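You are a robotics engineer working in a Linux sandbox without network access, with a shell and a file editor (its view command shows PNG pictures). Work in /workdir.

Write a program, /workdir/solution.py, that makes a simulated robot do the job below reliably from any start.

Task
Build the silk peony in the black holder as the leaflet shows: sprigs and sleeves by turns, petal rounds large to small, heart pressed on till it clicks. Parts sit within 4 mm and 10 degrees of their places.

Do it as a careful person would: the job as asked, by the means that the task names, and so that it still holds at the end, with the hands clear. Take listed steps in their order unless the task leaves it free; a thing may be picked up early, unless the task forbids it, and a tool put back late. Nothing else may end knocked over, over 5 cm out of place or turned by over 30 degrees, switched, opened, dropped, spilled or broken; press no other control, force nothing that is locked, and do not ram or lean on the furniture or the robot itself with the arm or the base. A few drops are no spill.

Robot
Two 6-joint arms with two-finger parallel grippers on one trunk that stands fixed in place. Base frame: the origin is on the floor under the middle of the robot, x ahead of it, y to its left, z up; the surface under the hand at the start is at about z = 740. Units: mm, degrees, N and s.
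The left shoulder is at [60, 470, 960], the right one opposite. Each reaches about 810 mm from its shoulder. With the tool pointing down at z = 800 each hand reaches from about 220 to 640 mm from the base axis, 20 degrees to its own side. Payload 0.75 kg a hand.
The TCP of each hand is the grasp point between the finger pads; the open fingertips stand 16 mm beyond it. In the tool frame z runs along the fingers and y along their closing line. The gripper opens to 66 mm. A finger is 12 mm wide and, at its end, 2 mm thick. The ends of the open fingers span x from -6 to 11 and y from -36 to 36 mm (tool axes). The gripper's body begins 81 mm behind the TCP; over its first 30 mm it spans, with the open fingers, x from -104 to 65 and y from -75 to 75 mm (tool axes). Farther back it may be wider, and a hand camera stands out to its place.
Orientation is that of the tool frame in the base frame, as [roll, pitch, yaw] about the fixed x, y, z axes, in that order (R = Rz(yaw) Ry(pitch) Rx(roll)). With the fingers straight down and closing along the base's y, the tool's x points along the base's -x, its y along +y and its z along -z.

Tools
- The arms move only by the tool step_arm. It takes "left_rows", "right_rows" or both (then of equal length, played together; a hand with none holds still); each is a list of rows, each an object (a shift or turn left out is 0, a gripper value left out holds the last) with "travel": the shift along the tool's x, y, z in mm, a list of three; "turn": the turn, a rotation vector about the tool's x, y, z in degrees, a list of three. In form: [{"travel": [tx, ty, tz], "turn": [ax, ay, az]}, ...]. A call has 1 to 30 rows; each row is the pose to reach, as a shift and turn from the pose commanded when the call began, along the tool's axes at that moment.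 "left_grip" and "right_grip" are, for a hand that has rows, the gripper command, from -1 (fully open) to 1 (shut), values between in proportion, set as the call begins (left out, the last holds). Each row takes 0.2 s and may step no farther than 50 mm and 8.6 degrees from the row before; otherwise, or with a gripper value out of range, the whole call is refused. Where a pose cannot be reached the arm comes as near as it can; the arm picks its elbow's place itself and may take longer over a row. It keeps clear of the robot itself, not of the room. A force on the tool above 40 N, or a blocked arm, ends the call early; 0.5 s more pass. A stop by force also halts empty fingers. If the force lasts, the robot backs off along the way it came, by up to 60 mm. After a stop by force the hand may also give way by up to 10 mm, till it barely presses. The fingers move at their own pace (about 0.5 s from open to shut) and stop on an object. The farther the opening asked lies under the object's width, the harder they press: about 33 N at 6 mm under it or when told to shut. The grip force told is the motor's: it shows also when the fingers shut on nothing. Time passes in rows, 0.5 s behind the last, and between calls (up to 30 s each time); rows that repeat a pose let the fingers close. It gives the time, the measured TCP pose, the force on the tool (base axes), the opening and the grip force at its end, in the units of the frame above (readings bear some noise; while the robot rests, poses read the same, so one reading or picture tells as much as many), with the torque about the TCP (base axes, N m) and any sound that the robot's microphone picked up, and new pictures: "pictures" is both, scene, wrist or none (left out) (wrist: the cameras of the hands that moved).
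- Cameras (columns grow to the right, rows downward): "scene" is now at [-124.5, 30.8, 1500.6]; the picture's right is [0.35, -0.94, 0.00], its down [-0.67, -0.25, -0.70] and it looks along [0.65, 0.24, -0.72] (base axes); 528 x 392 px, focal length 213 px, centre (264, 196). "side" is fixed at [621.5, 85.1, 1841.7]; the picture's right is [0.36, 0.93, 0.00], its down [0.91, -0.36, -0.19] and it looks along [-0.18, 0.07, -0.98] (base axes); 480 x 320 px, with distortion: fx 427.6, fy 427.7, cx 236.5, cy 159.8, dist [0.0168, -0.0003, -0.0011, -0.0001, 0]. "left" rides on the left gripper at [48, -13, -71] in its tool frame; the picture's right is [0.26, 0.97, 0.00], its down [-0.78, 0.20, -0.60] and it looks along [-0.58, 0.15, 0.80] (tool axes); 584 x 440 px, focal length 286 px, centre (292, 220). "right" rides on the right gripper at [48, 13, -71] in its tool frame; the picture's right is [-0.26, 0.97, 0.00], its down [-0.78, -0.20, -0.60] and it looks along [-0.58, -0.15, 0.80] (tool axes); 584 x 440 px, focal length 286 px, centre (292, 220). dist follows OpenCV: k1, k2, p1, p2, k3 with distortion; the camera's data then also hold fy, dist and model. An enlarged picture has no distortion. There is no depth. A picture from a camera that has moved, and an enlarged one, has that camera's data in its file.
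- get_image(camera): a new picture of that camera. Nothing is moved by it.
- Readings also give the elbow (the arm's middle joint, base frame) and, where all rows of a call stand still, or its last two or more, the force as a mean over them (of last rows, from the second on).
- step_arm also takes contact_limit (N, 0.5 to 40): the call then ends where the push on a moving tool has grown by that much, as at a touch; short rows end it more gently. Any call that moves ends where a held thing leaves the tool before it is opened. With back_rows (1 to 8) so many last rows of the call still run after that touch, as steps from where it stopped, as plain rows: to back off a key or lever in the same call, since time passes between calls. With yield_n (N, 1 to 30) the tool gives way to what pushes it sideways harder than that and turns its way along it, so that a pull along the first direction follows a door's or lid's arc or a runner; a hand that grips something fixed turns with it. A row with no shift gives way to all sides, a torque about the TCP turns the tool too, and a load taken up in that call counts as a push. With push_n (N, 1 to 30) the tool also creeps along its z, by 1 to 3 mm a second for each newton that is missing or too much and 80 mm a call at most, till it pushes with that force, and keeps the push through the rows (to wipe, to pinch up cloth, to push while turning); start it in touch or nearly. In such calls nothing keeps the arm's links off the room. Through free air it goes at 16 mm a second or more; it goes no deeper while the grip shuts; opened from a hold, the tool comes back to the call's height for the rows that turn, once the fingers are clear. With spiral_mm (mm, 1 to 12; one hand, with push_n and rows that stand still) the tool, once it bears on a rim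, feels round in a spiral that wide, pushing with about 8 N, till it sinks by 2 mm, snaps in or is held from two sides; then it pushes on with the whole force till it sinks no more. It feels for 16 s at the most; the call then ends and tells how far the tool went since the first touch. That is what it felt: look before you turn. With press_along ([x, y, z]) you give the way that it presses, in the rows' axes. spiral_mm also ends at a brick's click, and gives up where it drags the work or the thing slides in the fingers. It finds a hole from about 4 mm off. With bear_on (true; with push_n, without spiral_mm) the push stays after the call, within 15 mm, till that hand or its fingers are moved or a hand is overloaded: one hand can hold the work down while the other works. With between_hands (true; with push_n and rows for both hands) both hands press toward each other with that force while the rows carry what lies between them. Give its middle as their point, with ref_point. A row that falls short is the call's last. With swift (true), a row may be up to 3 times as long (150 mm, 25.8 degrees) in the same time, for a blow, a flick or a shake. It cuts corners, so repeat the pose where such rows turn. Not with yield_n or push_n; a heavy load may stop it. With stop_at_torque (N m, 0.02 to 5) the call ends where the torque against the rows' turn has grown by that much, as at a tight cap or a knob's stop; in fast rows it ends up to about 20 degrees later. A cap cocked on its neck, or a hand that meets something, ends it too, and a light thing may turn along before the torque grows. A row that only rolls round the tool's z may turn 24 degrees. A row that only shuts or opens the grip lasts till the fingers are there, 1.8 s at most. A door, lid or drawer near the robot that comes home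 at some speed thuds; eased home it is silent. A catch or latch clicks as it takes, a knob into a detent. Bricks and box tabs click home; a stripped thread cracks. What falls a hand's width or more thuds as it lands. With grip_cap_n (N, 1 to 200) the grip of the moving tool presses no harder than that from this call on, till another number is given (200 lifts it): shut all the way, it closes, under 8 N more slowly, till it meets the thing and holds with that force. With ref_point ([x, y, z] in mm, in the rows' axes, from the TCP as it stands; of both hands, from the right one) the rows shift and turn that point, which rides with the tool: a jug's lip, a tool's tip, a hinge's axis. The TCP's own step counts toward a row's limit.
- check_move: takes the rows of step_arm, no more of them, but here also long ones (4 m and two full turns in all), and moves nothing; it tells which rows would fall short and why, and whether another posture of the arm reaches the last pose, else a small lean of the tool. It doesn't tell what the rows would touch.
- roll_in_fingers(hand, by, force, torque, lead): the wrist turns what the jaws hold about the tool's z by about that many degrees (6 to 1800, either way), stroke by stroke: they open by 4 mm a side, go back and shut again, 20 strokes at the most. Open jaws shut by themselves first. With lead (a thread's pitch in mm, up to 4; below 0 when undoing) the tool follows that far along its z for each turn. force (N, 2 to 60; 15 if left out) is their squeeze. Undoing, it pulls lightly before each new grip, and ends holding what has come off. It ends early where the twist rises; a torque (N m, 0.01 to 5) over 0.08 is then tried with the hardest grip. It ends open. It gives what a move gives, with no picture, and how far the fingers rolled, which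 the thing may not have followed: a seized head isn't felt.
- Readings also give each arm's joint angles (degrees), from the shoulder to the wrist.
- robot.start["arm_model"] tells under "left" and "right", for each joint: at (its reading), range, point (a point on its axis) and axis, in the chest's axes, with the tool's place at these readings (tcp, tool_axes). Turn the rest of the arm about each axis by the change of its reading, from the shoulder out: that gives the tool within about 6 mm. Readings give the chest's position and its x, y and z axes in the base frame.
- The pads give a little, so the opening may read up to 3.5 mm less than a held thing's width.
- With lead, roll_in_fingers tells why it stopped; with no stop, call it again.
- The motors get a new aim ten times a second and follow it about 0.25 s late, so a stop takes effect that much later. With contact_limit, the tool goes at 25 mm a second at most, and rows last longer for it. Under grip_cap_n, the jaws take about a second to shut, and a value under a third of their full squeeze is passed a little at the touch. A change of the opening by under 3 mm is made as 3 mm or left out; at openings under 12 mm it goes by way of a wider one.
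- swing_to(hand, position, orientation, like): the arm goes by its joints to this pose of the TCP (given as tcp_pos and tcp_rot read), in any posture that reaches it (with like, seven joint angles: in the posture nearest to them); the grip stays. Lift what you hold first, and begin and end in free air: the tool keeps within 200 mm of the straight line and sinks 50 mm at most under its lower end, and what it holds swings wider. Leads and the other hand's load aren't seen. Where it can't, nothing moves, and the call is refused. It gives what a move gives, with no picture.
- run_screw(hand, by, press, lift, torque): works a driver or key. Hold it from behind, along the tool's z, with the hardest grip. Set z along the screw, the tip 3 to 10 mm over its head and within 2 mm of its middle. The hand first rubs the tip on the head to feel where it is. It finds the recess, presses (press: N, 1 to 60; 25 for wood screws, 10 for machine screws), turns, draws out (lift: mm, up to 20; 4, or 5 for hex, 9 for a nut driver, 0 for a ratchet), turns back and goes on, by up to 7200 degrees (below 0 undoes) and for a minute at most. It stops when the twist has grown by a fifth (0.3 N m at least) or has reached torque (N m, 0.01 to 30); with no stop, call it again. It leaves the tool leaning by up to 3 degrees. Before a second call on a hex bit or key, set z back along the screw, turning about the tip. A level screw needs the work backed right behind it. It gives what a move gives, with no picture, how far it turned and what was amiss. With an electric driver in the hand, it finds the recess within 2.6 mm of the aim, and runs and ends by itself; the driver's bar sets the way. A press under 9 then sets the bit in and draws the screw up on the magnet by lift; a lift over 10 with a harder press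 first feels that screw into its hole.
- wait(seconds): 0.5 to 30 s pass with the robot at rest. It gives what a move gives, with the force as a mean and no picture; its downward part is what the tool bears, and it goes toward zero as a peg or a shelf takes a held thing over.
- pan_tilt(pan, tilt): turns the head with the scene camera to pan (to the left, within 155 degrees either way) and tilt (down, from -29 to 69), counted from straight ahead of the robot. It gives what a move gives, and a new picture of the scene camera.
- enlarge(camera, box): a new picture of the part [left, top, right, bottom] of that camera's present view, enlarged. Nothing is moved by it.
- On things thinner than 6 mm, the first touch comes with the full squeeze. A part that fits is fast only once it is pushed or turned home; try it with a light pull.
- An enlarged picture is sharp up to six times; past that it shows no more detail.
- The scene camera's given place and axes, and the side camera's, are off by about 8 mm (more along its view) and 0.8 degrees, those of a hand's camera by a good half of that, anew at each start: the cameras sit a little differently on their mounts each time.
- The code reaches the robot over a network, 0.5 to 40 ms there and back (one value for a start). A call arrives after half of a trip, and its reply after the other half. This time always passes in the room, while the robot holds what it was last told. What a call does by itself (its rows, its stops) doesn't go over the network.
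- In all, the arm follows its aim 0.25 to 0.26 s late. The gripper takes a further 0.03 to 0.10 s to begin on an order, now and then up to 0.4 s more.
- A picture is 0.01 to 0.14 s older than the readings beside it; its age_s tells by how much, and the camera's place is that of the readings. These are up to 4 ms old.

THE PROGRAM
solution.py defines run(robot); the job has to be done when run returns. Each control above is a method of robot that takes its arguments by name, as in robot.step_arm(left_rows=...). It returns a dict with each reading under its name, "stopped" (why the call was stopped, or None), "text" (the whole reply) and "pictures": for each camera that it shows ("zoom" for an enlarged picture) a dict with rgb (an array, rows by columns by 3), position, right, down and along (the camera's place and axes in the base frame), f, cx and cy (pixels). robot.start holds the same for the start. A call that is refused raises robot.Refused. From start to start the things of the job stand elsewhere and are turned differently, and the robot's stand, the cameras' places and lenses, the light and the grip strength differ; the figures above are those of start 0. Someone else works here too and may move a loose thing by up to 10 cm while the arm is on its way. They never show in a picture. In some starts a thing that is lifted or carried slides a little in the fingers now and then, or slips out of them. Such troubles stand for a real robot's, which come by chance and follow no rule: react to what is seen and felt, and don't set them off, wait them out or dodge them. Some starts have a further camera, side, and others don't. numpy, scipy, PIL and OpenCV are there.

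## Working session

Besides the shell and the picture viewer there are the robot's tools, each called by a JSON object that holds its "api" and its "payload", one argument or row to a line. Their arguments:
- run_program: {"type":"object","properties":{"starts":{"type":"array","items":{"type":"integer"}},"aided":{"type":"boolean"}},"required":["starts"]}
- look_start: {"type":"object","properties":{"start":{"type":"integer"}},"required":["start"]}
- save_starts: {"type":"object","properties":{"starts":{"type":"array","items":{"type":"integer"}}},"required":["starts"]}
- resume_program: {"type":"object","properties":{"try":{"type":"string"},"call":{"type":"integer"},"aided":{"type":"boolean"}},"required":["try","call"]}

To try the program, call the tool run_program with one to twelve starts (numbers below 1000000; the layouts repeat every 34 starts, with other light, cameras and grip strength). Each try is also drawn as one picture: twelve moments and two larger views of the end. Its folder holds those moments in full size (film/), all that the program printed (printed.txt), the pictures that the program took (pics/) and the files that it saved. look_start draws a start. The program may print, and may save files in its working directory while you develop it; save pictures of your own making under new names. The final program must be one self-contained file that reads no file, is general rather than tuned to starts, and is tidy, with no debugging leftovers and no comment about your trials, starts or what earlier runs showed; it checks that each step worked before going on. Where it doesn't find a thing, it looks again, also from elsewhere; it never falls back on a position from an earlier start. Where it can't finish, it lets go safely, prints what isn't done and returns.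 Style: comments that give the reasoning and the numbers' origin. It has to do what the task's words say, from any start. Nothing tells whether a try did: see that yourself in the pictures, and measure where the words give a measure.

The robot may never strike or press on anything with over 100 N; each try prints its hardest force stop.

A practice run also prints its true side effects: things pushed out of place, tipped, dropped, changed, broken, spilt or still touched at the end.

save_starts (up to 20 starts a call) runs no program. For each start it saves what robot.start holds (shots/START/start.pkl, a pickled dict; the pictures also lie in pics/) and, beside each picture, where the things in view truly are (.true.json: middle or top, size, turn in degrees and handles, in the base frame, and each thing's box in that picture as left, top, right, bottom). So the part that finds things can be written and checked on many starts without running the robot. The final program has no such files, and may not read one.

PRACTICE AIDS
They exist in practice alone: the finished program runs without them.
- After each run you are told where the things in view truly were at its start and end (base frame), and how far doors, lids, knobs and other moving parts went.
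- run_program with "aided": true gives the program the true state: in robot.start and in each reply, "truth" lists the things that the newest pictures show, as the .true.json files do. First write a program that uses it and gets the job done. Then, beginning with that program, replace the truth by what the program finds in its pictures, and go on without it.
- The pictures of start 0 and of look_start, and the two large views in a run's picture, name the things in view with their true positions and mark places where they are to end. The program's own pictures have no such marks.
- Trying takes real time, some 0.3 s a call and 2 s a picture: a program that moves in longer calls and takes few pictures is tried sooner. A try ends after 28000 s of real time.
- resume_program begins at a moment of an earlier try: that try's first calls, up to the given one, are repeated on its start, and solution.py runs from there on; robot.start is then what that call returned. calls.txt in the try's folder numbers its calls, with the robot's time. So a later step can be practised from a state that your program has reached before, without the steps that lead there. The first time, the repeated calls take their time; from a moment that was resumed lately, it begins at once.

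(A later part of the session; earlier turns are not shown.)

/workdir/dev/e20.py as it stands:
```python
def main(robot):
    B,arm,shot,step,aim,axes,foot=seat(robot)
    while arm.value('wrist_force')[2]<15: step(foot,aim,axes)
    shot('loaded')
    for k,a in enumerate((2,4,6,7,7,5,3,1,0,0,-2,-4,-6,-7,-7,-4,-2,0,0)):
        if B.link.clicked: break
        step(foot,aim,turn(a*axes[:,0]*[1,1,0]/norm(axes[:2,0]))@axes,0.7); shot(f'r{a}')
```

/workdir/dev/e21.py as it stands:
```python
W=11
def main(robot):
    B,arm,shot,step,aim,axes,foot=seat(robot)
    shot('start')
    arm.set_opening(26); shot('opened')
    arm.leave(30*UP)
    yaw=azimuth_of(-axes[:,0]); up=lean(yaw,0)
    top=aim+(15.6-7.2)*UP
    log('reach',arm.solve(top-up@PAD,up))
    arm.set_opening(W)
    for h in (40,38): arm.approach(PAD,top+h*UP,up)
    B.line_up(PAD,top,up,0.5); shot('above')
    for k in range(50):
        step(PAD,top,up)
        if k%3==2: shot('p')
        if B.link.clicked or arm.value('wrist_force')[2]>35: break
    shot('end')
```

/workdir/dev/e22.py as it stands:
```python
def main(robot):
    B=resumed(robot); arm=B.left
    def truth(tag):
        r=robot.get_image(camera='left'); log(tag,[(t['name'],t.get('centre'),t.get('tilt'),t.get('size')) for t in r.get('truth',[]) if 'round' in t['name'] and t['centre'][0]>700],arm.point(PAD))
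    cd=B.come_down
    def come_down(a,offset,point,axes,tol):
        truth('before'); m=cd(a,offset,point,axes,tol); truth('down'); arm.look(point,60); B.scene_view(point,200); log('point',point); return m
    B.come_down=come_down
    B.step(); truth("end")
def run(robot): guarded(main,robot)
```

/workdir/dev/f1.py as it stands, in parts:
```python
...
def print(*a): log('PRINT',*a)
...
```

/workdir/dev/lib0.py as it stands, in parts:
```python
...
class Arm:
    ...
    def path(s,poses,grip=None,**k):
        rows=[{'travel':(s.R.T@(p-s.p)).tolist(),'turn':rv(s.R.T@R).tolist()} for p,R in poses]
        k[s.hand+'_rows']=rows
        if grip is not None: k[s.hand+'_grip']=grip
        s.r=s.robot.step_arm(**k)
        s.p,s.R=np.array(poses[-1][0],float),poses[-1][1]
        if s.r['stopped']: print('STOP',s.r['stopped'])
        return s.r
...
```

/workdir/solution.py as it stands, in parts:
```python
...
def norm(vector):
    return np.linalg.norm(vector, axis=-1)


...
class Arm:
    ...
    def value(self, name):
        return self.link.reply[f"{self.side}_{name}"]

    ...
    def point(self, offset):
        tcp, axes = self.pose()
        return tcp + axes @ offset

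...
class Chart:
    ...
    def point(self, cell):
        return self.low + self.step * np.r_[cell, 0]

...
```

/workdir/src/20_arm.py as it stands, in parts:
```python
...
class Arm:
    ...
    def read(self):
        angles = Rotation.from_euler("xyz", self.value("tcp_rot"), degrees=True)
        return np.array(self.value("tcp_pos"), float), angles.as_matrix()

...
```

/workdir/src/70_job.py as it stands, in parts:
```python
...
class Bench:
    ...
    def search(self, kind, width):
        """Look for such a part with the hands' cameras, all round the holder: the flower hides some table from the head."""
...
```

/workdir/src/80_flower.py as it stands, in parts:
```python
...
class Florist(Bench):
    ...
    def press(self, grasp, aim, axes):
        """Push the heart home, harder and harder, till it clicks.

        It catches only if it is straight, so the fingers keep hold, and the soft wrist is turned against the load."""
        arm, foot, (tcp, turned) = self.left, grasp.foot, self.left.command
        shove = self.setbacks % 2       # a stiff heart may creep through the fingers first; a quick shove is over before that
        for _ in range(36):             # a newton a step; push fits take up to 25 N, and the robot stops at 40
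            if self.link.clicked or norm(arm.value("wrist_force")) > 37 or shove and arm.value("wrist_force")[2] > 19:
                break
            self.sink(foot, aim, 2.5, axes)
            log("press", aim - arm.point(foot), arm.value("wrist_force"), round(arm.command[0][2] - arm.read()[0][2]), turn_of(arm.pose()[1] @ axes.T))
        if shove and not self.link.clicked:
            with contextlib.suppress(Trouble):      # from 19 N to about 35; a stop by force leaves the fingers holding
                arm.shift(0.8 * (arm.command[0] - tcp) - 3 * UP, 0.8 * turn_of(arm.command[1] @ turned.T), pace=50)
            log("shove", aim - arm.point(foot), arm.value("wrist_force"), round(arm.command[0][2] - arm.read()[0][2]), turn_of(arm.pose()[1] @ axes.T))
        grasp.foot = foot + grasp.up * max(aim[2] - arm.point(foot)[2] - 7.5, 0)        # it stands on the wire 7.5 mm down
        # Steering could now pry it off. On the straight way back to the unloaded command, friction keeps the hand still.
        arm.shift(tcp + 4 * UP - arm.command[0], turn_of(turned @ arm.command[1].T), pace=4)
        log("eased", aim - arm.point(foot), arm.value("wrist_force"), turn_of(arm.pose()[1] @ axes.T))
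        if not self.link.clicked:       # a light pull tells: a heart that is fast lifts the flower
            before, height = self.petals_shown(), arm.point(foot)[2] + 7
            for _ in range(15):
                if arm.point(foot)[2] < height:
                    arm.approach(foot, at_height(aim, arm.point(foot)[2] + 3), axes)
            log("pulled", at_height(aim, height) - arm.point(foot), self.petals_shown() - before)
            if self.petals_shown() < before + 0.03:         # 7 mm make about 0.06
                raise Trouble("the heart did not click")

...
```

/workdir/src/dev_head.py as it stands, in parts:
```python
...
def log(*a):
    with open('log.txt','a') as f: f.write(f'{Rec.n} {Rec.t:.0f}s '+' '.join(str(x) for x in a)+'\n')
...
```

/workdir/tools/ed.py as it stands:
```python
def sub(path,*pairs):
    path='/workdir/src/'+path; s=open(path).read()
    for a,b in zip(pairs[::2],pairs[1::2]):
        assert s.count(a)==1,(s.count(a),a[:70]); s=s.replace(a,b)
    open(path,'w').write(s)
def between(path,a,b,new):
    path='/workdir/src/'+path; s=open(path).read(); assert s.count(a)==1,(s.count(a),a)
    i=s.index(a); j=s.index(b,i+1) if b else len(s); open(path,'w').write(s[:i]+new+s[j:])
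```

```bash
cd /workdir && cat dev/e18.py | cut -c1-200; echo ------; cat dev/e19.py | cut -c1-200; echo -----; cat dev/e17.py | cut -c1-200; echo ----; grep -n -i "press" dev/e20.py dev/e21.py dev/e22.py dev/x1.py | cut -c1-200; cat src/dev_head.py
```

```text
def main(robot):
    B=resumed(robot); arm=B.left; R=B.right
    def shot(tag=None):
        R.look(B.tip+5*UP,50)
        if tag: log(tag,[(t['name'],t['centre'],t['tilt']) for t in robot.get_image(camera='right').get('truth',[]) if t['name'] in('flower heart','stamen ring','flower stem')])
    let=B.let_go
    def let_go(away):
        if B.done<17: return let(away)
        aim,axes=B.last_entry; foot=B.held[2].foot
        az=55; ax=lean(az,72); eye=B.tip+25*UP-190*heading(az)
        q=R.solve(eye-ax@R.camera_on_hand(R.errors)[0],ax); B.travel(R,q); R.approach(np.zeros(3),*true_chain('right',q,R.errors)[:2])
        shot('before')
        for count in range(34):
            lack=B.sink(foot,aim,2.5)
            log('press',lack,arm.value('wrist_force'),round(arm.command[0][2]-arm.read()[0][2],1),arm.opening())
            if count%3==2: shot()
            if norm(arm.value('wrist_force'))>37 or 'click' in B.link.reply['text']: break
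        shot('pressed')
        for count in range(30):
            lack=B.sink(foot,aim,0) if False else arm.approach(foot,at_height(aim,arm.point(foot)[2]+4))
            lack=aim-arm.point(foot)
            log('ease',lack,arm.value('wrist_force'),round(arm.command[0][2]-arm.read()[0][2],1))
            if lack[2]<2: break
        shot('pulled')
    B.let_go=let_go
    B.fetch('heart',0); B.thread()
def run(robot): guarded(main,robot)
------
W=12.5; TILT=None; DX=2.2
def main(robot):
    B=resumed(robot); arm=B.left; R=B.right
    def shot(tag):
        R.look(B.tip+8*UP,45)
        log(tag,[(t['name'][7:],t.get('centre'),t.get('tilt')) for t in robot.get_image(camera='scene').get('truth',[]) if t['name'] in('flower heart','flower stem')])
    def step(foot,aim,axes,by=2.5):
        lack=B.sink(foot,aim,by,axes); log('press',lack,arm.value('wrist_force'),round(arm.command[0][2]-arm.read()[0][2]),arm.opening(),arm.value('grip_force')); return lack
    def press(grasp,aim,axes):
        foot=grasp.foot
        while step(foot,aim,axes)[2]<6.8: pass
        shot('seated'); dump('seat',Rec.n,[a.command for a in B.arms],aim,axes,foot,grasp.up,B.tip)
        arm.set_opening(24)
        corner=PAD+[5.2,0,0]
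        top=aim+(15-7.2)*UP
        for _ in range(12):
            if (top-arm.point(corner))[2]<-5: break
            arm.approach(corner,at_height(aim,arm.point(corner)[2]+5),axes)
        arm.set_opening(W); shot('narrow')
        for k in range(30):
            step(corner,top,axes)
            if arm.value('wrist_force')[2]>8 and arm.opening()>W+0.2: break
        shot('touch')
        arm.set_opening(0); shot('shut')
        for k in range(50):
            step(corner,top,axes)
            if k%3==2: shot('p')
            if B.link.clicked or arm.value('wrist_force')[2]>32: break
        shot('end')
        raise SystemError
    B.press=press
    B.attempt(B.step)
def run(robot): guarded(main,robot)
-----
def main(robot):
    B=resumed(robot); arm=B.left; R=B.right
    R.set_opening(66)
    az=60; axes=lean(az,72); eye=B.tip+25*UP-190*heading(az)
    q=R.solve(eye-axes@R.camera_on_hand(R.errors)[0],axes); B.travel(R,q); R.approach(np.zeros(3),*true_chain('right',q,R.errors)[:2])
    def shot(tag):
        R.look(B.tip+5*UP,80)
        log(tag,[(t['name'],t['centre'],t['tilt']) for t in robot.get_image(camera='right').get('truth',[]) if t['name'] in('flower heart','stamen ring','flower stem')])
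    shot('before')
    top=np.array([450,19,994.]); part=Part('heart',top); g=Grasp(part,azimuth_of(arm.outward(B.tip)),27)
    arm.set_opening(30)
    B.travel(arm,arm.solve(g.tcp+45*UP,g.axes))
    B.come_down(arm,g.offset,g.point+1.5*UP,g.axes,1.5); shot('around')
    arm.set_opening(0,grip_cap_n=200); shot('gripped %s'%arm.opening())
    for k in range(12):
        arm.approach(g.offset,at_height(B.tip,arm.point(g.offset)[2]+4)); log(arm.point(g.offset),arm.value('wrist_force'))
        if arm.point(g.offset)[2]>g.point[2]+9: break
    shot('pulled')
    B.line_up(g.offset,at_height(B.tip,g.point[2]+1),g.axes,1); shot('lowered')
    arm.set_opening(30); arm.leave(50*UP); shot('released')
def run(robot): guarded(main,robot)
----
dev/x1.py:5:def press(self,foot,aim,axes):
dev/x1.py:11:Florist.press=press
dev/x1.py:25:        log('press',lack,arm.value('wrist_force'),arm.opening())
dev/x1.py:26:        if k%6==5: tr(self,'pressing')
import pickle, time, traceback
np.set_printoptions(precision=2, suppress=True, linewidth=220)
class Rec:
    n=0; t=0
    def __init__(s,robot): s.r=robot; s.start=robot.start; s.Refused=robot.Refused; dump('start',pack(robot.start))
    def __getattr__(s,name):
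        def call(**k):
            r=getattr(s.r,name)(**k); Rec.n+=1; Rec.t=r.get('time',Rec.t)
            if 'heard' in r.get('text',''): log('HEARD',[l for l in r['text'].split('\n') if 'heard' in l])
            dump(name,Rec.n,{a:b for a,b in k.items() if 'rows' not in a},pack(r)); return r
        return call
def log(*a):
    with open('log.txt','a') as f: f.write(f'{Rec.n} {Rec.t:.0f}s '+' '.join(str(x) for x in a)+'\n')
def pack(r):
    r=dict(r)
    r['pictures']={k:dict(v,rgb=cv2.imencode('.png',v['rgb'])[1].tobytes()) for k,v in r.get('pictures',{}).items()}
    return r
def dump(tag,*a):
    with open('data.pkl','ab') as f: pickle.dump((tag,)+a,f)
_view=Arm.view
def view(self,picture):
    v=_view(self,picture); dump('view',Rec.n,self.side,v.place,v.axes,self.white); return v
Arm.view=view
def guarded(f,robot):
    try: f(Rec(robot))
    except Exception: log(traceback.format_exc()[-900:])
```

```bash
cd /workdir && for r in 067 068 069 070 071 072 073 074; do echo "== $r: $(sed -n '/^def main/,$p' runs/${r}_start259/solution.py | grep -v '^ *log\|^def run' | md5sum | cut -c1-6) $(grep -c ' press ' runs/${r}_start259/log.txt) presses; $(grep -i 'HEARD' runs/${r}_start259/log.txt | cut -c1-80 | tr '\n' ' ')"; grep -v " press \| travel\| watch\| enter\| survey\| outline\| inspect\| down \| above\| sight\| HEARD" runs/${r}_start259/log.txt | tail -7 | cut -c1-170; done; for f in e20 e21 e22; do echo "--- $f"; head -c 1500 dev/$f.py; done
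```

```text
== 067: 0d23e4 130 presses; 
  File "solution.py", line 1776, in main
    while B.done<end: B.attempt(B.step)
                      ~~~~~~~~~^^^^^^^^
  File "solution.py", line 1714, in attempt
    raise Trouble(last)
<run_path>.Trouble: the heart did not click

== 068: ac1fa2 25 presses; 
  File "solution.py", line 306, in shift
    self.play(poses, **options)
    ~~~~~~~~~^^^^^^^^^^^^^^^^^^
  File "solution.py", line 272, in play
    raise Trouble(f"the {self.side} arm stopped short: {reply['stopped'] or 'out of reach'}")
<run_path>.Trouble: the left arm stopped short: stopped in row 1 (left hand): the held thing left the tool; the commanded pose is now the measured one

== 069: c2cbbe 36 presses; 
  File "solution.py", line 306, in shift
    self.play(poses, **options)
    ~~~~~~~~~^^^^^^^^^^^^^^^^^^
  File "solution.py", line 272, in play
    raise Trouble(f"the {self.side} arm stopped short: {reply['stopped'] or 'out of reach'}")
<run_path>.Trouble: the left arm stopped short: stopped in row 1 (left hand): the force on the tool passed its limit at 40 N (the readings are from after the stop); the c

== 070: dee291 0 presses; 
  File "solution.py", line 1805, in main
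    B.fetch('heart',0); B.thread()
                        ~~~~~~~~^^
  File "solution.py", line 1591, in thread
    raise Trouble(f"the {part} did not go in")
<run_path>.Trouble: the heart did not go in

== 071: 10767f 23 presses; 
         ~^^^^^^^^^^^^
  File "solution.py", line 1805, in main
    B.attempt(B.step)
    ~~~~~~~~~^^^^^^^^
  File "solution.py", line 1714, in attempt
    raise Trouble(last)

== 072: caabdd 26 presses; 
36 164s r-6 [('stem', [342.0, 254.0, 757.0], 90)]
38 165s r-7 [('stem', [342.0, 254.0, 757.0], 90)]
40 166s r-7 [('stem', [342.0, 254.0, 757.0], 90)]
42 167s r-4 [('stem', [342.0, 254.0, 757.0], 90)]
44 167s r-2 [('stem', [342.0, 254.0, 757.0], 90)]
46 168s r0 [('stem', [342.0, 254.0, 757.0], 90)]
48 169s r0 [('stem', [342.0, 254.0, 757.0], 90)]
== 073: caabdd 26 presses; 
35 1646s r-6 [('heart', [490.0, 195.0, 987.0], 6)]
37 1647s r-7 [('heart', [491.0, 196.0, 987.0], 6)]
39 1648s r-7 [('heart', [491.0, 195.0, 987.0], 7)]
41 1649s r-4 [('heart', [489.0, 194.0, 985.0], 6)]
43 1650s r-2 [('heart', [492.0, 196.0, 985.0], 4)]
45 1650s r0 [('heart', [492.0, 196.0, 985.0], 3)]
47 1651s r0 [('heart', [490.0, 197.0, 985.0], 3)]
== 074: 5e8158 22 presses; 
23 1646s p [('heart', [490.0, 197.0, 988.0], 0)]
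27 1648s p [('heart', [489.0, 196.0, 988.0], 7)]
31 1651s p [('heart', [488.0, 198.0, 987.0], 7)]
35 1653s p [('heart', [490.0, 197.0, 987.0], 8)]
39 1655s p [('heart', [487.0, 197.0, 987.0], 9)]
43 1657s p [('heart', [489.0, 195.0, 985.0], 7)]
45 1658s end [('heart', [489.0, 196.0, 985.0], 7)]
--- e20
def main(robot):
    B,arm,shot,step,aim,axes,foot=seat(robot)
    while arm.value('wrist_force')[2]<15: step(foot,aim,axes)
    shot('loaded')
    for k,a in enumerate((2,4,6,7,7,5,3,1,0,0,-2,-4,-6,-7,-7,-4,-2,0,0)):
        if B.link.clicked: break
        step(foot,aim,turn(a*axes[:,0]*[1,1,0]/norm(axes[:2,0]))@axes,0.7); shot(f'r{a}')
--- e21
W=11
def main(robot):
    B,arm,shot,step,aim,axes,foot=seat(robot)
    shot('start')
    arm.set_opening(26); shot('opened')
    arm.leave(30*UP)
    yaw=azimuth_of(-axes[:,0]); up=lean(yaw,0)
    top=aim+(15.6-7.2)*UP
    log('reach',arm.solve(top-up@PAD,up))
    arm.set_opening(W)
    for h in (40,38): arm.approach(PAD,top+h*UP,up)
    B.line_up(PAD,top,up,0.5); shot('above')
    for k in range(50):
        step(PAD,top,up)
        if k%3==2: shot('p')
        if B.link.clicked or arm.value('wrist_force')[2]>35: break
    shot('end')
--- e22
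def main(robot):
    B=resumed(robot); arm=B.left
    def truth(tag):
        r=robot.get_image(camera='left'); log(tag,[(t['name'],t.get('centre'),t.get('tilt'),t.get('size')) for t in r.get('truth',[]) if 'round' in t['name'] and t['centre'][0]>700],arm.point(PAD))
    cd=B.come_down
    def come_down(a,offset,point,axes,tol):
        truth('before'); m=cd(a,offset,point,axes,tol); truth('down'); arm.look(point,60); B.scene_view(point,200); log('point',point); return m
    B.come_down=come_down
    B.step(); truth("end")
def run(robot): guarded(main,robot)
```

```bash
cd /workdir && python3 - <<'E'
import glob,re,os
ok=[];bad=[]
for d in sorted(glob.glob('runs/0[5-9]*_start*')):
    f=d+'/log.txt'
    if not os.path.exists(f): continue
    L=open(f).read().split('\n')
    seq=[];heard=False
    for l in L:
        m=re.search(r' (press|shove) \[(.*?)\] \[(.*?)\] (-?\d+)',l)
        if 'HEARD' in l and re.search('snap|click',l): heard=True
        if ' led ' in l or (seq and ('TROUBLE' in l or 'eased' in l)):
            if seq: (ok if heard else bad).append((os.path.basename(d)[:3]+'_'+d.split('start')[1],seq))
            seq=[];heard=False
        if m: seq.append((float(m[2].split()[2]),float(m[3].split(',')[2]),int(m[4]),m[1]))
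print(len(ok),len(bad))
print('depth before the clicking step',sorted(round(max(x[0] for x in s[:-1]),1) for n,s in ok if len(s)>1))
print('depth at click',sorted(round(s[-1][0],1) for n,s in ok)[-15:])
print('shoves ok',[(n,s[-2][:3],s[-1][:3]) for n,s in ok if s[-1][3]=='shove'])
print('shoves bad',[(n,s[-2][:3],s[-1][:3]) for n,s in bad if s[-1][3]=='shove'])
print('lead at click',sorted(s[-1][2] for n,s in ok))
for n,s in bad:
    k=next((k for k,x in enumerate(s) if x[0]>9),None); print(n,'slid at',None if k is None else s[max(k-1,0)][:3],'end',s[-1])
E
```

```text
97 46
depth before the clicking step [6.6, 6.7, 6.8, 6.8, 6.9, 6.9, 6.9, 6.9, 6.9, 7.0, 7.0, 7.0, 7.0, 7.0, 7.0, 7.0, 7.0, 7.0, 7.0, 7.1, 7.1, 7.1, 7.1, 7.1, 7.1, 7.1, 7.1, 7.2, 7.2, 7.2, 7.2, 7.2, 7.2, 7.2, 7.2, 7.2, 7.2, 7.2, 7.3, 7.3, 7.3, 7.3, 7.3, 7.3, 7.3, 7.4, 7.4, 7.4, 7.4, 7.4, 7.4, 7.4, 7.4, 7.4, 7.4, 7.5, 7.5, 7.5, 7.5, 7.5, 7.5, 7.5, 7.5, 7.5, 7.5, 7.5, 7.5, 7.5, 7.6, 7.6, 7.6, 7.6, 7.6, 7.7, 7.7, 7.7, 7.7, 7.7, 7.7, 7.7, 7.7, 7.7, 7.8, 7.8, 7.8, 7.8, 7.8, 7.8, 7.9, 7.9, 8.1, 8.1, 8.7, 9.9, 10.9, 11.0, 12.4]
depth at click [8.8, 8.8, 8.8, 8.9, 8.9, 9.0, 9.1, 9.3, 9.3, 9.9, 10.8, 11.8, 13.0, 13.2, 13.3]
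shoves ok [('066_257', (7.66, 19.2, -13), (13.2, 22.2, -27))]
shoves bad [('067_259', (7.54, 21.7, -18), (12.46, 31.1, -44)), ('067_259', (7.22, 19.9, -9), (9.54, 18.3, -26)), ('067_259', (7.41, 20.3, -11), (12.15, 23.1, -29)), ('067_259', (7.49, 22.1, -14), (9.82, 26.9, -33)), ('067_259', (7.36, 21.5, -17), (12.26, 25.1, -36)), ('067_259', (7.39, 20.3, -12), (11.71, 16.7, -25)), ('067_259', (7.47, 19.8, -15), (10.71, 26.5, -33)), ('067_259', (7.7, 23.4, -18), (11.73, 27.3, -35)), ('067_259', (7.32, 21.0, -23), (9.94, 28.9, -47)), ('067_259', (7.58, 20.7, -25), (12.19, 31.4, -51)), ('067_259', (9.07, 24.1, -26), (11.35, 33.1, -57)), ('067_259', (6.98, 19.6, -20), (12.3, 26.8, -44)), ('077_257', (7.34, 21.6, -17), (12.21, 29.2, -37)), ('087_301', (7.44, 19.4, -31), (8.69, 36.2, -66)), ('092_314', (7.14, 21.3, -33), (12.04, 5.2, 0)), ('092_314', (6.28, 20.9, -19), (11.07, 22.3, -53)), ('092_314', (10.8, 21.5, -20), (20.23, 24.7, -53))]
lead at click [-59, -50, -47, -43, -41, -41, -39, -39, -37, -36, -36, -35, -34, -34, -34, -32, -32, -31, -31, -31, -31, -30, -30, -29, -29, -29, -29, -28, -28, -28, -27, -27, -27, -26, -26, -26, -25, -25, -25, -25, -25, -24, -24, -24, -24, -23, -23, -23, -22, -21, -21, -21, -20, -20, -20, -19, -19, -19, -19, -19, -18, -18, -17, -17, -16, -16, -16, -16, -15, -15, -15, -14, -13, -13, -13, -11, -11, -11, -11, -11, -11, -10, -10, -9, -8, -7, -7, -6, -6, -6, -6, -5, -5, -5, -4, -1, 1]
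050_90 slid at (8.78, 31.6, -38) end (8.96, 34.6, -43, 'press')
050_90 slid at (8.81, 28.7, -35) end (9.17, 34.8, -44, 'press')
051_111 slid at None end (7.91, 34.5, -38, 'press')
051_122 slid at (8.0, 22.6, -34) end (12.01, 34.3, -55, 'press')
051_130 slid at (7.74, 23.9, -30) end (11.92, 35.5, -53, 'press')
051_130 slid at (8.35, 24.0, -30) end (11.08, 32.8, -49, 'press')
051_130 slid at (7.96, 23.9, -29) end (11.93, 33.2, -48, 'press')
051_130 slid at (7.76, 24.1, -29) end (12.19, 33.1, -47, 'press')
053_130 slid at None end (7.49, -4.3, 11, 'press')
064_257 slid at (8.12, 21.4, -25) end (14.47, 35.7, -56, 'press')
064_257 slid at (7.95, 22.2, -18) end (13.39, 37.0, -43, 'press')
064_257 slid at None end (8.62, 37.3, -47, 'press')
064_257 slid at None end (8.87, 37.9, -45, 'press')
064_257 slid at None end (8.04, 39.0, -47, 'press')
064_257 slid at (8.95, 31.1, -37) end (9.26, 35.5, -44, 'press')
064_257 slid at None end (8.64, 37.0, -44, 'press')
064_257 slid at (8.84, 30.0, -37) end (9.08, 36.9, -46, 'press')
064_257 slid at None end (6.64, 37.4, -44, 'press')
064_257 slid at None end (8.0, 39.2, -48, 'press')
064_257 slid at None end (7.33, 37.4, -44, 'press')
064_257 slid at None end (7.97, 37.4, -45, 'press')
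064_259 slid at (8.46, 15.9, -34) end (13.08, 34.9, -45, 'press')
064_259 slid at (8.19, 20.0, -27) end (13.25, 36.6, -54, 'press')
067_259 slid at (7.54, 21.7, -18) end (12.46, 31.1, -44, 'shove')
067_259 slid at (7.22, 19.9, -9) end (9.54, 18.3, -26, 'shove')
067_259 slid at (7.41, 20.3, -11) end (12.15, 23.1, -29, 'shove')
067_259 slid at (7.49, 22.1, -14) end (9.82, 26.9, -33, 'shove')
067_259 slid at (7.36, 21.5, -17) end (12.26, 25.1, -36, 'shove')
067_259 slid at (7.39, 20.3, -12) end (11.71, 16.7, -25, 'shove')
067_259 slid at (7.47, 19.8, -15) end (10.71, 26.5, -33, 'shove')
067_259 slid at (7.7, 23.4, -18) end (11.73, 27.3, -35, 'shove')
067_259 slid at (7.32, 21.0, -23) end (9.94, 28.9, -47, 'shove')
067_259 slid at (7.58, 20.7, -25) end (12.19, 31.4, -51, 'shove')
067_259 slid at (8.97, 15.4, -24) end (11.35, 33.1, -57, 'shove')
067_259 slid at (6.98, 19.6, -20) end (12.3, 26.8, -44, 'shove')
071_259 slid at None end (0.48, 30.3, -32, 'press')
077_257 slid at (7.34, 21.6, -17) end (12.21, 29.2, -37, 'shove')
087_301 slid at (6.4, 18.5, -37) end (13.64, 29.8, -57, 'press')
087_301 slid at None end (8.66, 35.6, -62, 'press')
087_301 slid at None end (8.69, 36.2, -66, 'shove')
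092_314 slid at (8.36, 22.4, -36) end (12.42, 30.6, -56, 'press')
092_314 slid at (7.14, 21.3, -33) end (12.04, 5.2, 0, 'shove')
092_314 slid at (8.99, 23.3, -37) end (11.4, 33.9, -55, 'press')
092_314 slid at (6.28, 20.9, -19) end (11.07, 22.3, -53, 'shove')
092_314 slid at (8.91, 23.1, -38) end (11.54, 33.6, -43, 'press')
092_314 slid at (7.16, 10.0, -3) end (20.23, 24.7, -53, 'shove')
```

```bash
cd /workdir && cat > /tmp/e.py <<'E'
exec(open('/workdir/tools/ed.py').read())
sub('80_flower.py','''        for _ in range(36):             # a newton a step; push fits take up to 25 N, and the robot stops at 40
            if self.link.clicked or norm(arm.value("wrist_force")) > 37 or shove and arm.value("wrist_force")[2] > 19:
                break
''','''        hardest = 0
        for _ in range(36):             # a newton a step; push fits take up to 25 N, and the robot stops at 40
            hardest = max(hardest, arm.value("wrist_force")[2])
            missed = aim[2] - arm.point(foot)[2] > 9.5 and hardest < 14     # too deep, too easily: it is beside the wire
            if self.link.clicked or missed or norm(arm.value("wrist_force")) > 37 or shove and hardest > 19:
                break
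''','''        if shove and not self.link.clicked:
''','''        if shove and not (self.link.clicked or missed):
''')
E
python3 /tmp/e.py; python3 - <<'E'
import glob,re,os
hits=[]
for d in sorted(glob.glob('runs/0[5-9]*_start*')):
    f=d+'/log.txt'
    if not os.path.exists(f): continue
    hard=0;flag=False
    for l in open(f):
        if ' led ' in l: hard=0;flag=False
        m=re.search(r' press \[(.*?)\] \[(.*?)\]',l)
        if m:
            hard=max(hard,float(m[2].split(',')[2]))
            if float(m[1].split()[2])>9.5 and hard<14 and not flag: flag=True; hits.append((os.path.basename(d),l.split()[0],hard))
print(hits)
E
rm -rf backup/src_093; cp -r src backup/src_093; python3 tools/final.py && cp solution.py backup/final_093.py && python3 -m py_compile solution.py && sed -n '/    def press/,/    def set_down/p' solution.py | head -24
```

```text
[('072_start259', '3', 4.1)]
unused run
1758 lines, widest 155
    def press(self, grasp, aim, axes):
        """Push the heart home, harder and harder, till it clicks.

        It catches only if it is straight, so the fingers keep hold, and the soft wrist is turned against the load."""
        arm, foot, (tcp, turned) = self.left, grasp.foot, self.left.command
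        shove = self.setbacks % 2       # a stiff heart may creep through the fingers first; a quick shove is over before that
        hardest = 0
        for _ in range(36):             # a newton a step; push fits take up to 25 N, and the robot stops at 40
            hardest = max(hardest, arm.value("wrist_force")[2])
            missed = aim[2] - arm.point(foot)[2] > 9.5 and hardest < 14     # too deep, too easily: it is beside the wire
            if self.link.clicked or missed or norm(arm.value("wrist_force")) > 37 or shove and hardest > 19:
                break
            self.sink(foot, aim, 2.5, axes)
        if shove and not (self.link.clicked or missed):
            with contextlib.suppress(Trouble):      # from 19 N to about 35; a stop by force leaves the fingers holding
                arm.shift(0.8 * (arm.command[0] - tcp) - 3 * UP, 0.8 * turn_of(arm.command[1] @ turned.T), pace=50)
        grasp.foot = foot + grasp.up * max(aim[2] - arm.point(foot)[2] - 7.5, 0)        # it stands on the wire 7.5 mm down
        # Steering could now pry it off. On the straight way back to the unloaded command, friction keeps the hand still.
        arm.shift(tcp + 4 * UP - arm.command[0], turn_of(turned @ arm.command[1].T), pace=4)
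        if not self.link.clicked:       # a light pull tells: a heart that is fast lifts the flower
            before, height = self.petals_shown(), arm.point(foot)[2] + 7
            for _ in range(15):
                if arm.point(foot)[2] < height:
                    arm.approach(foot, at_height(aim, arm.point(foot)[2] + 3), axes)
```

```bash
cd /workdir && awk '$1>=1768 && $1<=1790' runs/092_start314/log.txt | cut -c1-80; python3 - <<'E'
import glob,re,os
rows=[]
for d in sorted(glob.glob('runs/0[5-9]*_start*')):
    f=d+'/log.txt'
    if not os.path.exists(f) or re.search('06[89]_|07[0-4]_',d): continue
    hard=0;flag=False;heard=False
    for l in open(f):
        if ' led ' in l: hard=0;flag=False;heard=False
        if 'HEARD' in l and re.search('snap|click',l): heard=True
        m=re.search(r' press \[(.*?)\] \[(.*?)\]',l)
        if m:
            hard=max(hard,float(m[2].split(',')[2]))
            if float(m[1].split()[2])>9.5 and not flag and not heard: flag=True; rows.append((hard,d[5:]))
print(sorted(rows))
E
```

```text
1768 2254s enter [ 0.63 -0.08  5.24] [12.6, -11.2, 4.4]
1768 2254s led 2.9515318202718746 [ 1.17 -0.64  5.24]
1769 2254s press [ 1.03 -0.61  5.12] [6.0, -5.6, 2.0] 22 [-0.37 -0.38  0.03]
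1770 2255s press [ 1.08 -0.09  1.51] [-9.3, 8.5, -5.2] 16 [-0.44 -0.32  0.06]
1771 2256s press [ 0.21  0.23 -1.3 ] [-10.8, 11.6, -5.4] 11 [-0.51 -0.53  0.1 ]
1772 2256s press [ 0.46 -0.08 -1.58] [-12.9, 12.9, -5.0] 8 [0.1  0.14 0.05]
1773 2257s press [-0.99  1.29 -0.36] [3.1, -4.3, 6.5] 7 [-0.11 -0.37 -0.32]
1774 2258s press [-1.17  1.47 -0.28] [3.9, -4.6, 8.1] 4 [-0.3  -0.32 -0.11]
1775 2259s press [-1.48  1.24 -0.4 ] [10.4, -11.0, 14.3] 2 [-0.51 -0.52  0.2 ]
1776 2260s press [-0.95  0.81 -0.38] [10.4, -10.6, 13.0] -1 [-0.44 -0.45  0.2 ]
1777 2260s press [ 1.4  -0.34  0.68] [4.8, -4.2, 8.5] -2 [-0.03  0.1  -0.27]
1778 2261s press [ 1.36 -0.73  0.99] [-3.5, 1.7, 7.4] -4 [-0.03  0.24 -0.12]
1779 2262s press [ 0.34 -1.67  5.88] [-1.3, 1.6, 6.4] -2 [0.37 0.43 0.17]
1780 2263s press [-1.2  -1.22  7.16] [2.4, -2.7, 10.0] -3 [0.23 0.15 0.23]
1781 2263s press [-2.78  0.36  9.75] [7.6, -6.9, 12.8] -3 [-0.24 -0.38  0.09]
1782 2264s press [-1.14  1.23 10.79] [5.0, -2.9, 11.7] -5 [-0.44 -0.73 -0.03]
1783 2265s press [ 1.31 -0.11 10.49] [-5.0, 4.7, 4.8] -7 [-0.04 -0.01  0.03]
1784 2266s press [ 1.31 -0.01 10.49] [-1.4, 0.9, 9.0] -10 [-0.04 -0.01  0.03]
1785 2266s press [ 0.79  0.71 10.28] [-5.3, 4.8, 10.0] -13 [-0.1  -0.08  0.03]
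1786 2267s press [-0.42  1.51 10.51] [3.3, -4.2, 15.0] -15 [-0.37 -0.26 -0.1 ]
1787 2268s press [-0.74  1.39 10.63] [-4.2, 2.9, 11.0] -17 [-0.3  -0.32 -0.05]
1788 2269s press [-1.03  1.03 10.8 ] [11.4, -10.4, 21.5] -20 [-0.44 -0.47 -0.04]
1789 2269s shove [-3.69  0.21 20.23] [-9.5, 7.0, 24.7] -53 [ 0.24  0.12 -0.1 ]
1790 2275s eased [ 1.54 -1.44  9.61] [6.5, -5.0, -3.6] [0.04 0.32 0.02]
[(14.3, '092_start314'), (19.3, '064_start259'), (21.4, '087_start301'), (22.2, '064_start257'), (22.3, '064_start257'), (22.5, '064_start259'), (22.6, '051_start122'), (22.8, '077_start257'), (23.3, '056_start159'), (23.3, '092_start314'), (23.4, '092_start314'), (23.7, '052_start130'), (23.9, '051_start130'), (24.0, '051_start130'), (24.0, '051_start130'), (24.3, '064_start259'), (24.5, '051_start130'), (28.3, '092_start314')]
```

```bash
cd /workdir && sed -i 's/> 9.5 and hardest < 14     # too deep, too easily: it is beside the wire/> 9.5 and hardest < 17     # the fingers hold 19 N or more: it is beside the wire/' src/80_flower.py && rm -rf backup/src_093 && cp -r src backup/src_093 && python3 tools/final.py && cp solution.py backup/final_093.py && python3 -m py_compile solution.py && grep -n "missed =" solution.py; grep -n -i "open(\|pickle\|truth\|start [0-9]\|trial\|debug\|print(" solution.py | cut -c1-170
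```

```text
unused run
1758 lines, widest 155
1667:            missed = aim[2] - arm.point(foot)[2] > 9.5 and hardest < 17     # the fingers hold 19 N or more: it is beside the wire
1743:                print(f"While letting go: {trouble}.")
1753:                print("The peony is built, and its heart has clicked home.")
1758:        print(f"Not finished: {trouble}. Still to go on:", ", ".join(str(Part(kind, UP, width=width)) for kind, width in STEPS[florist.done:]))
```

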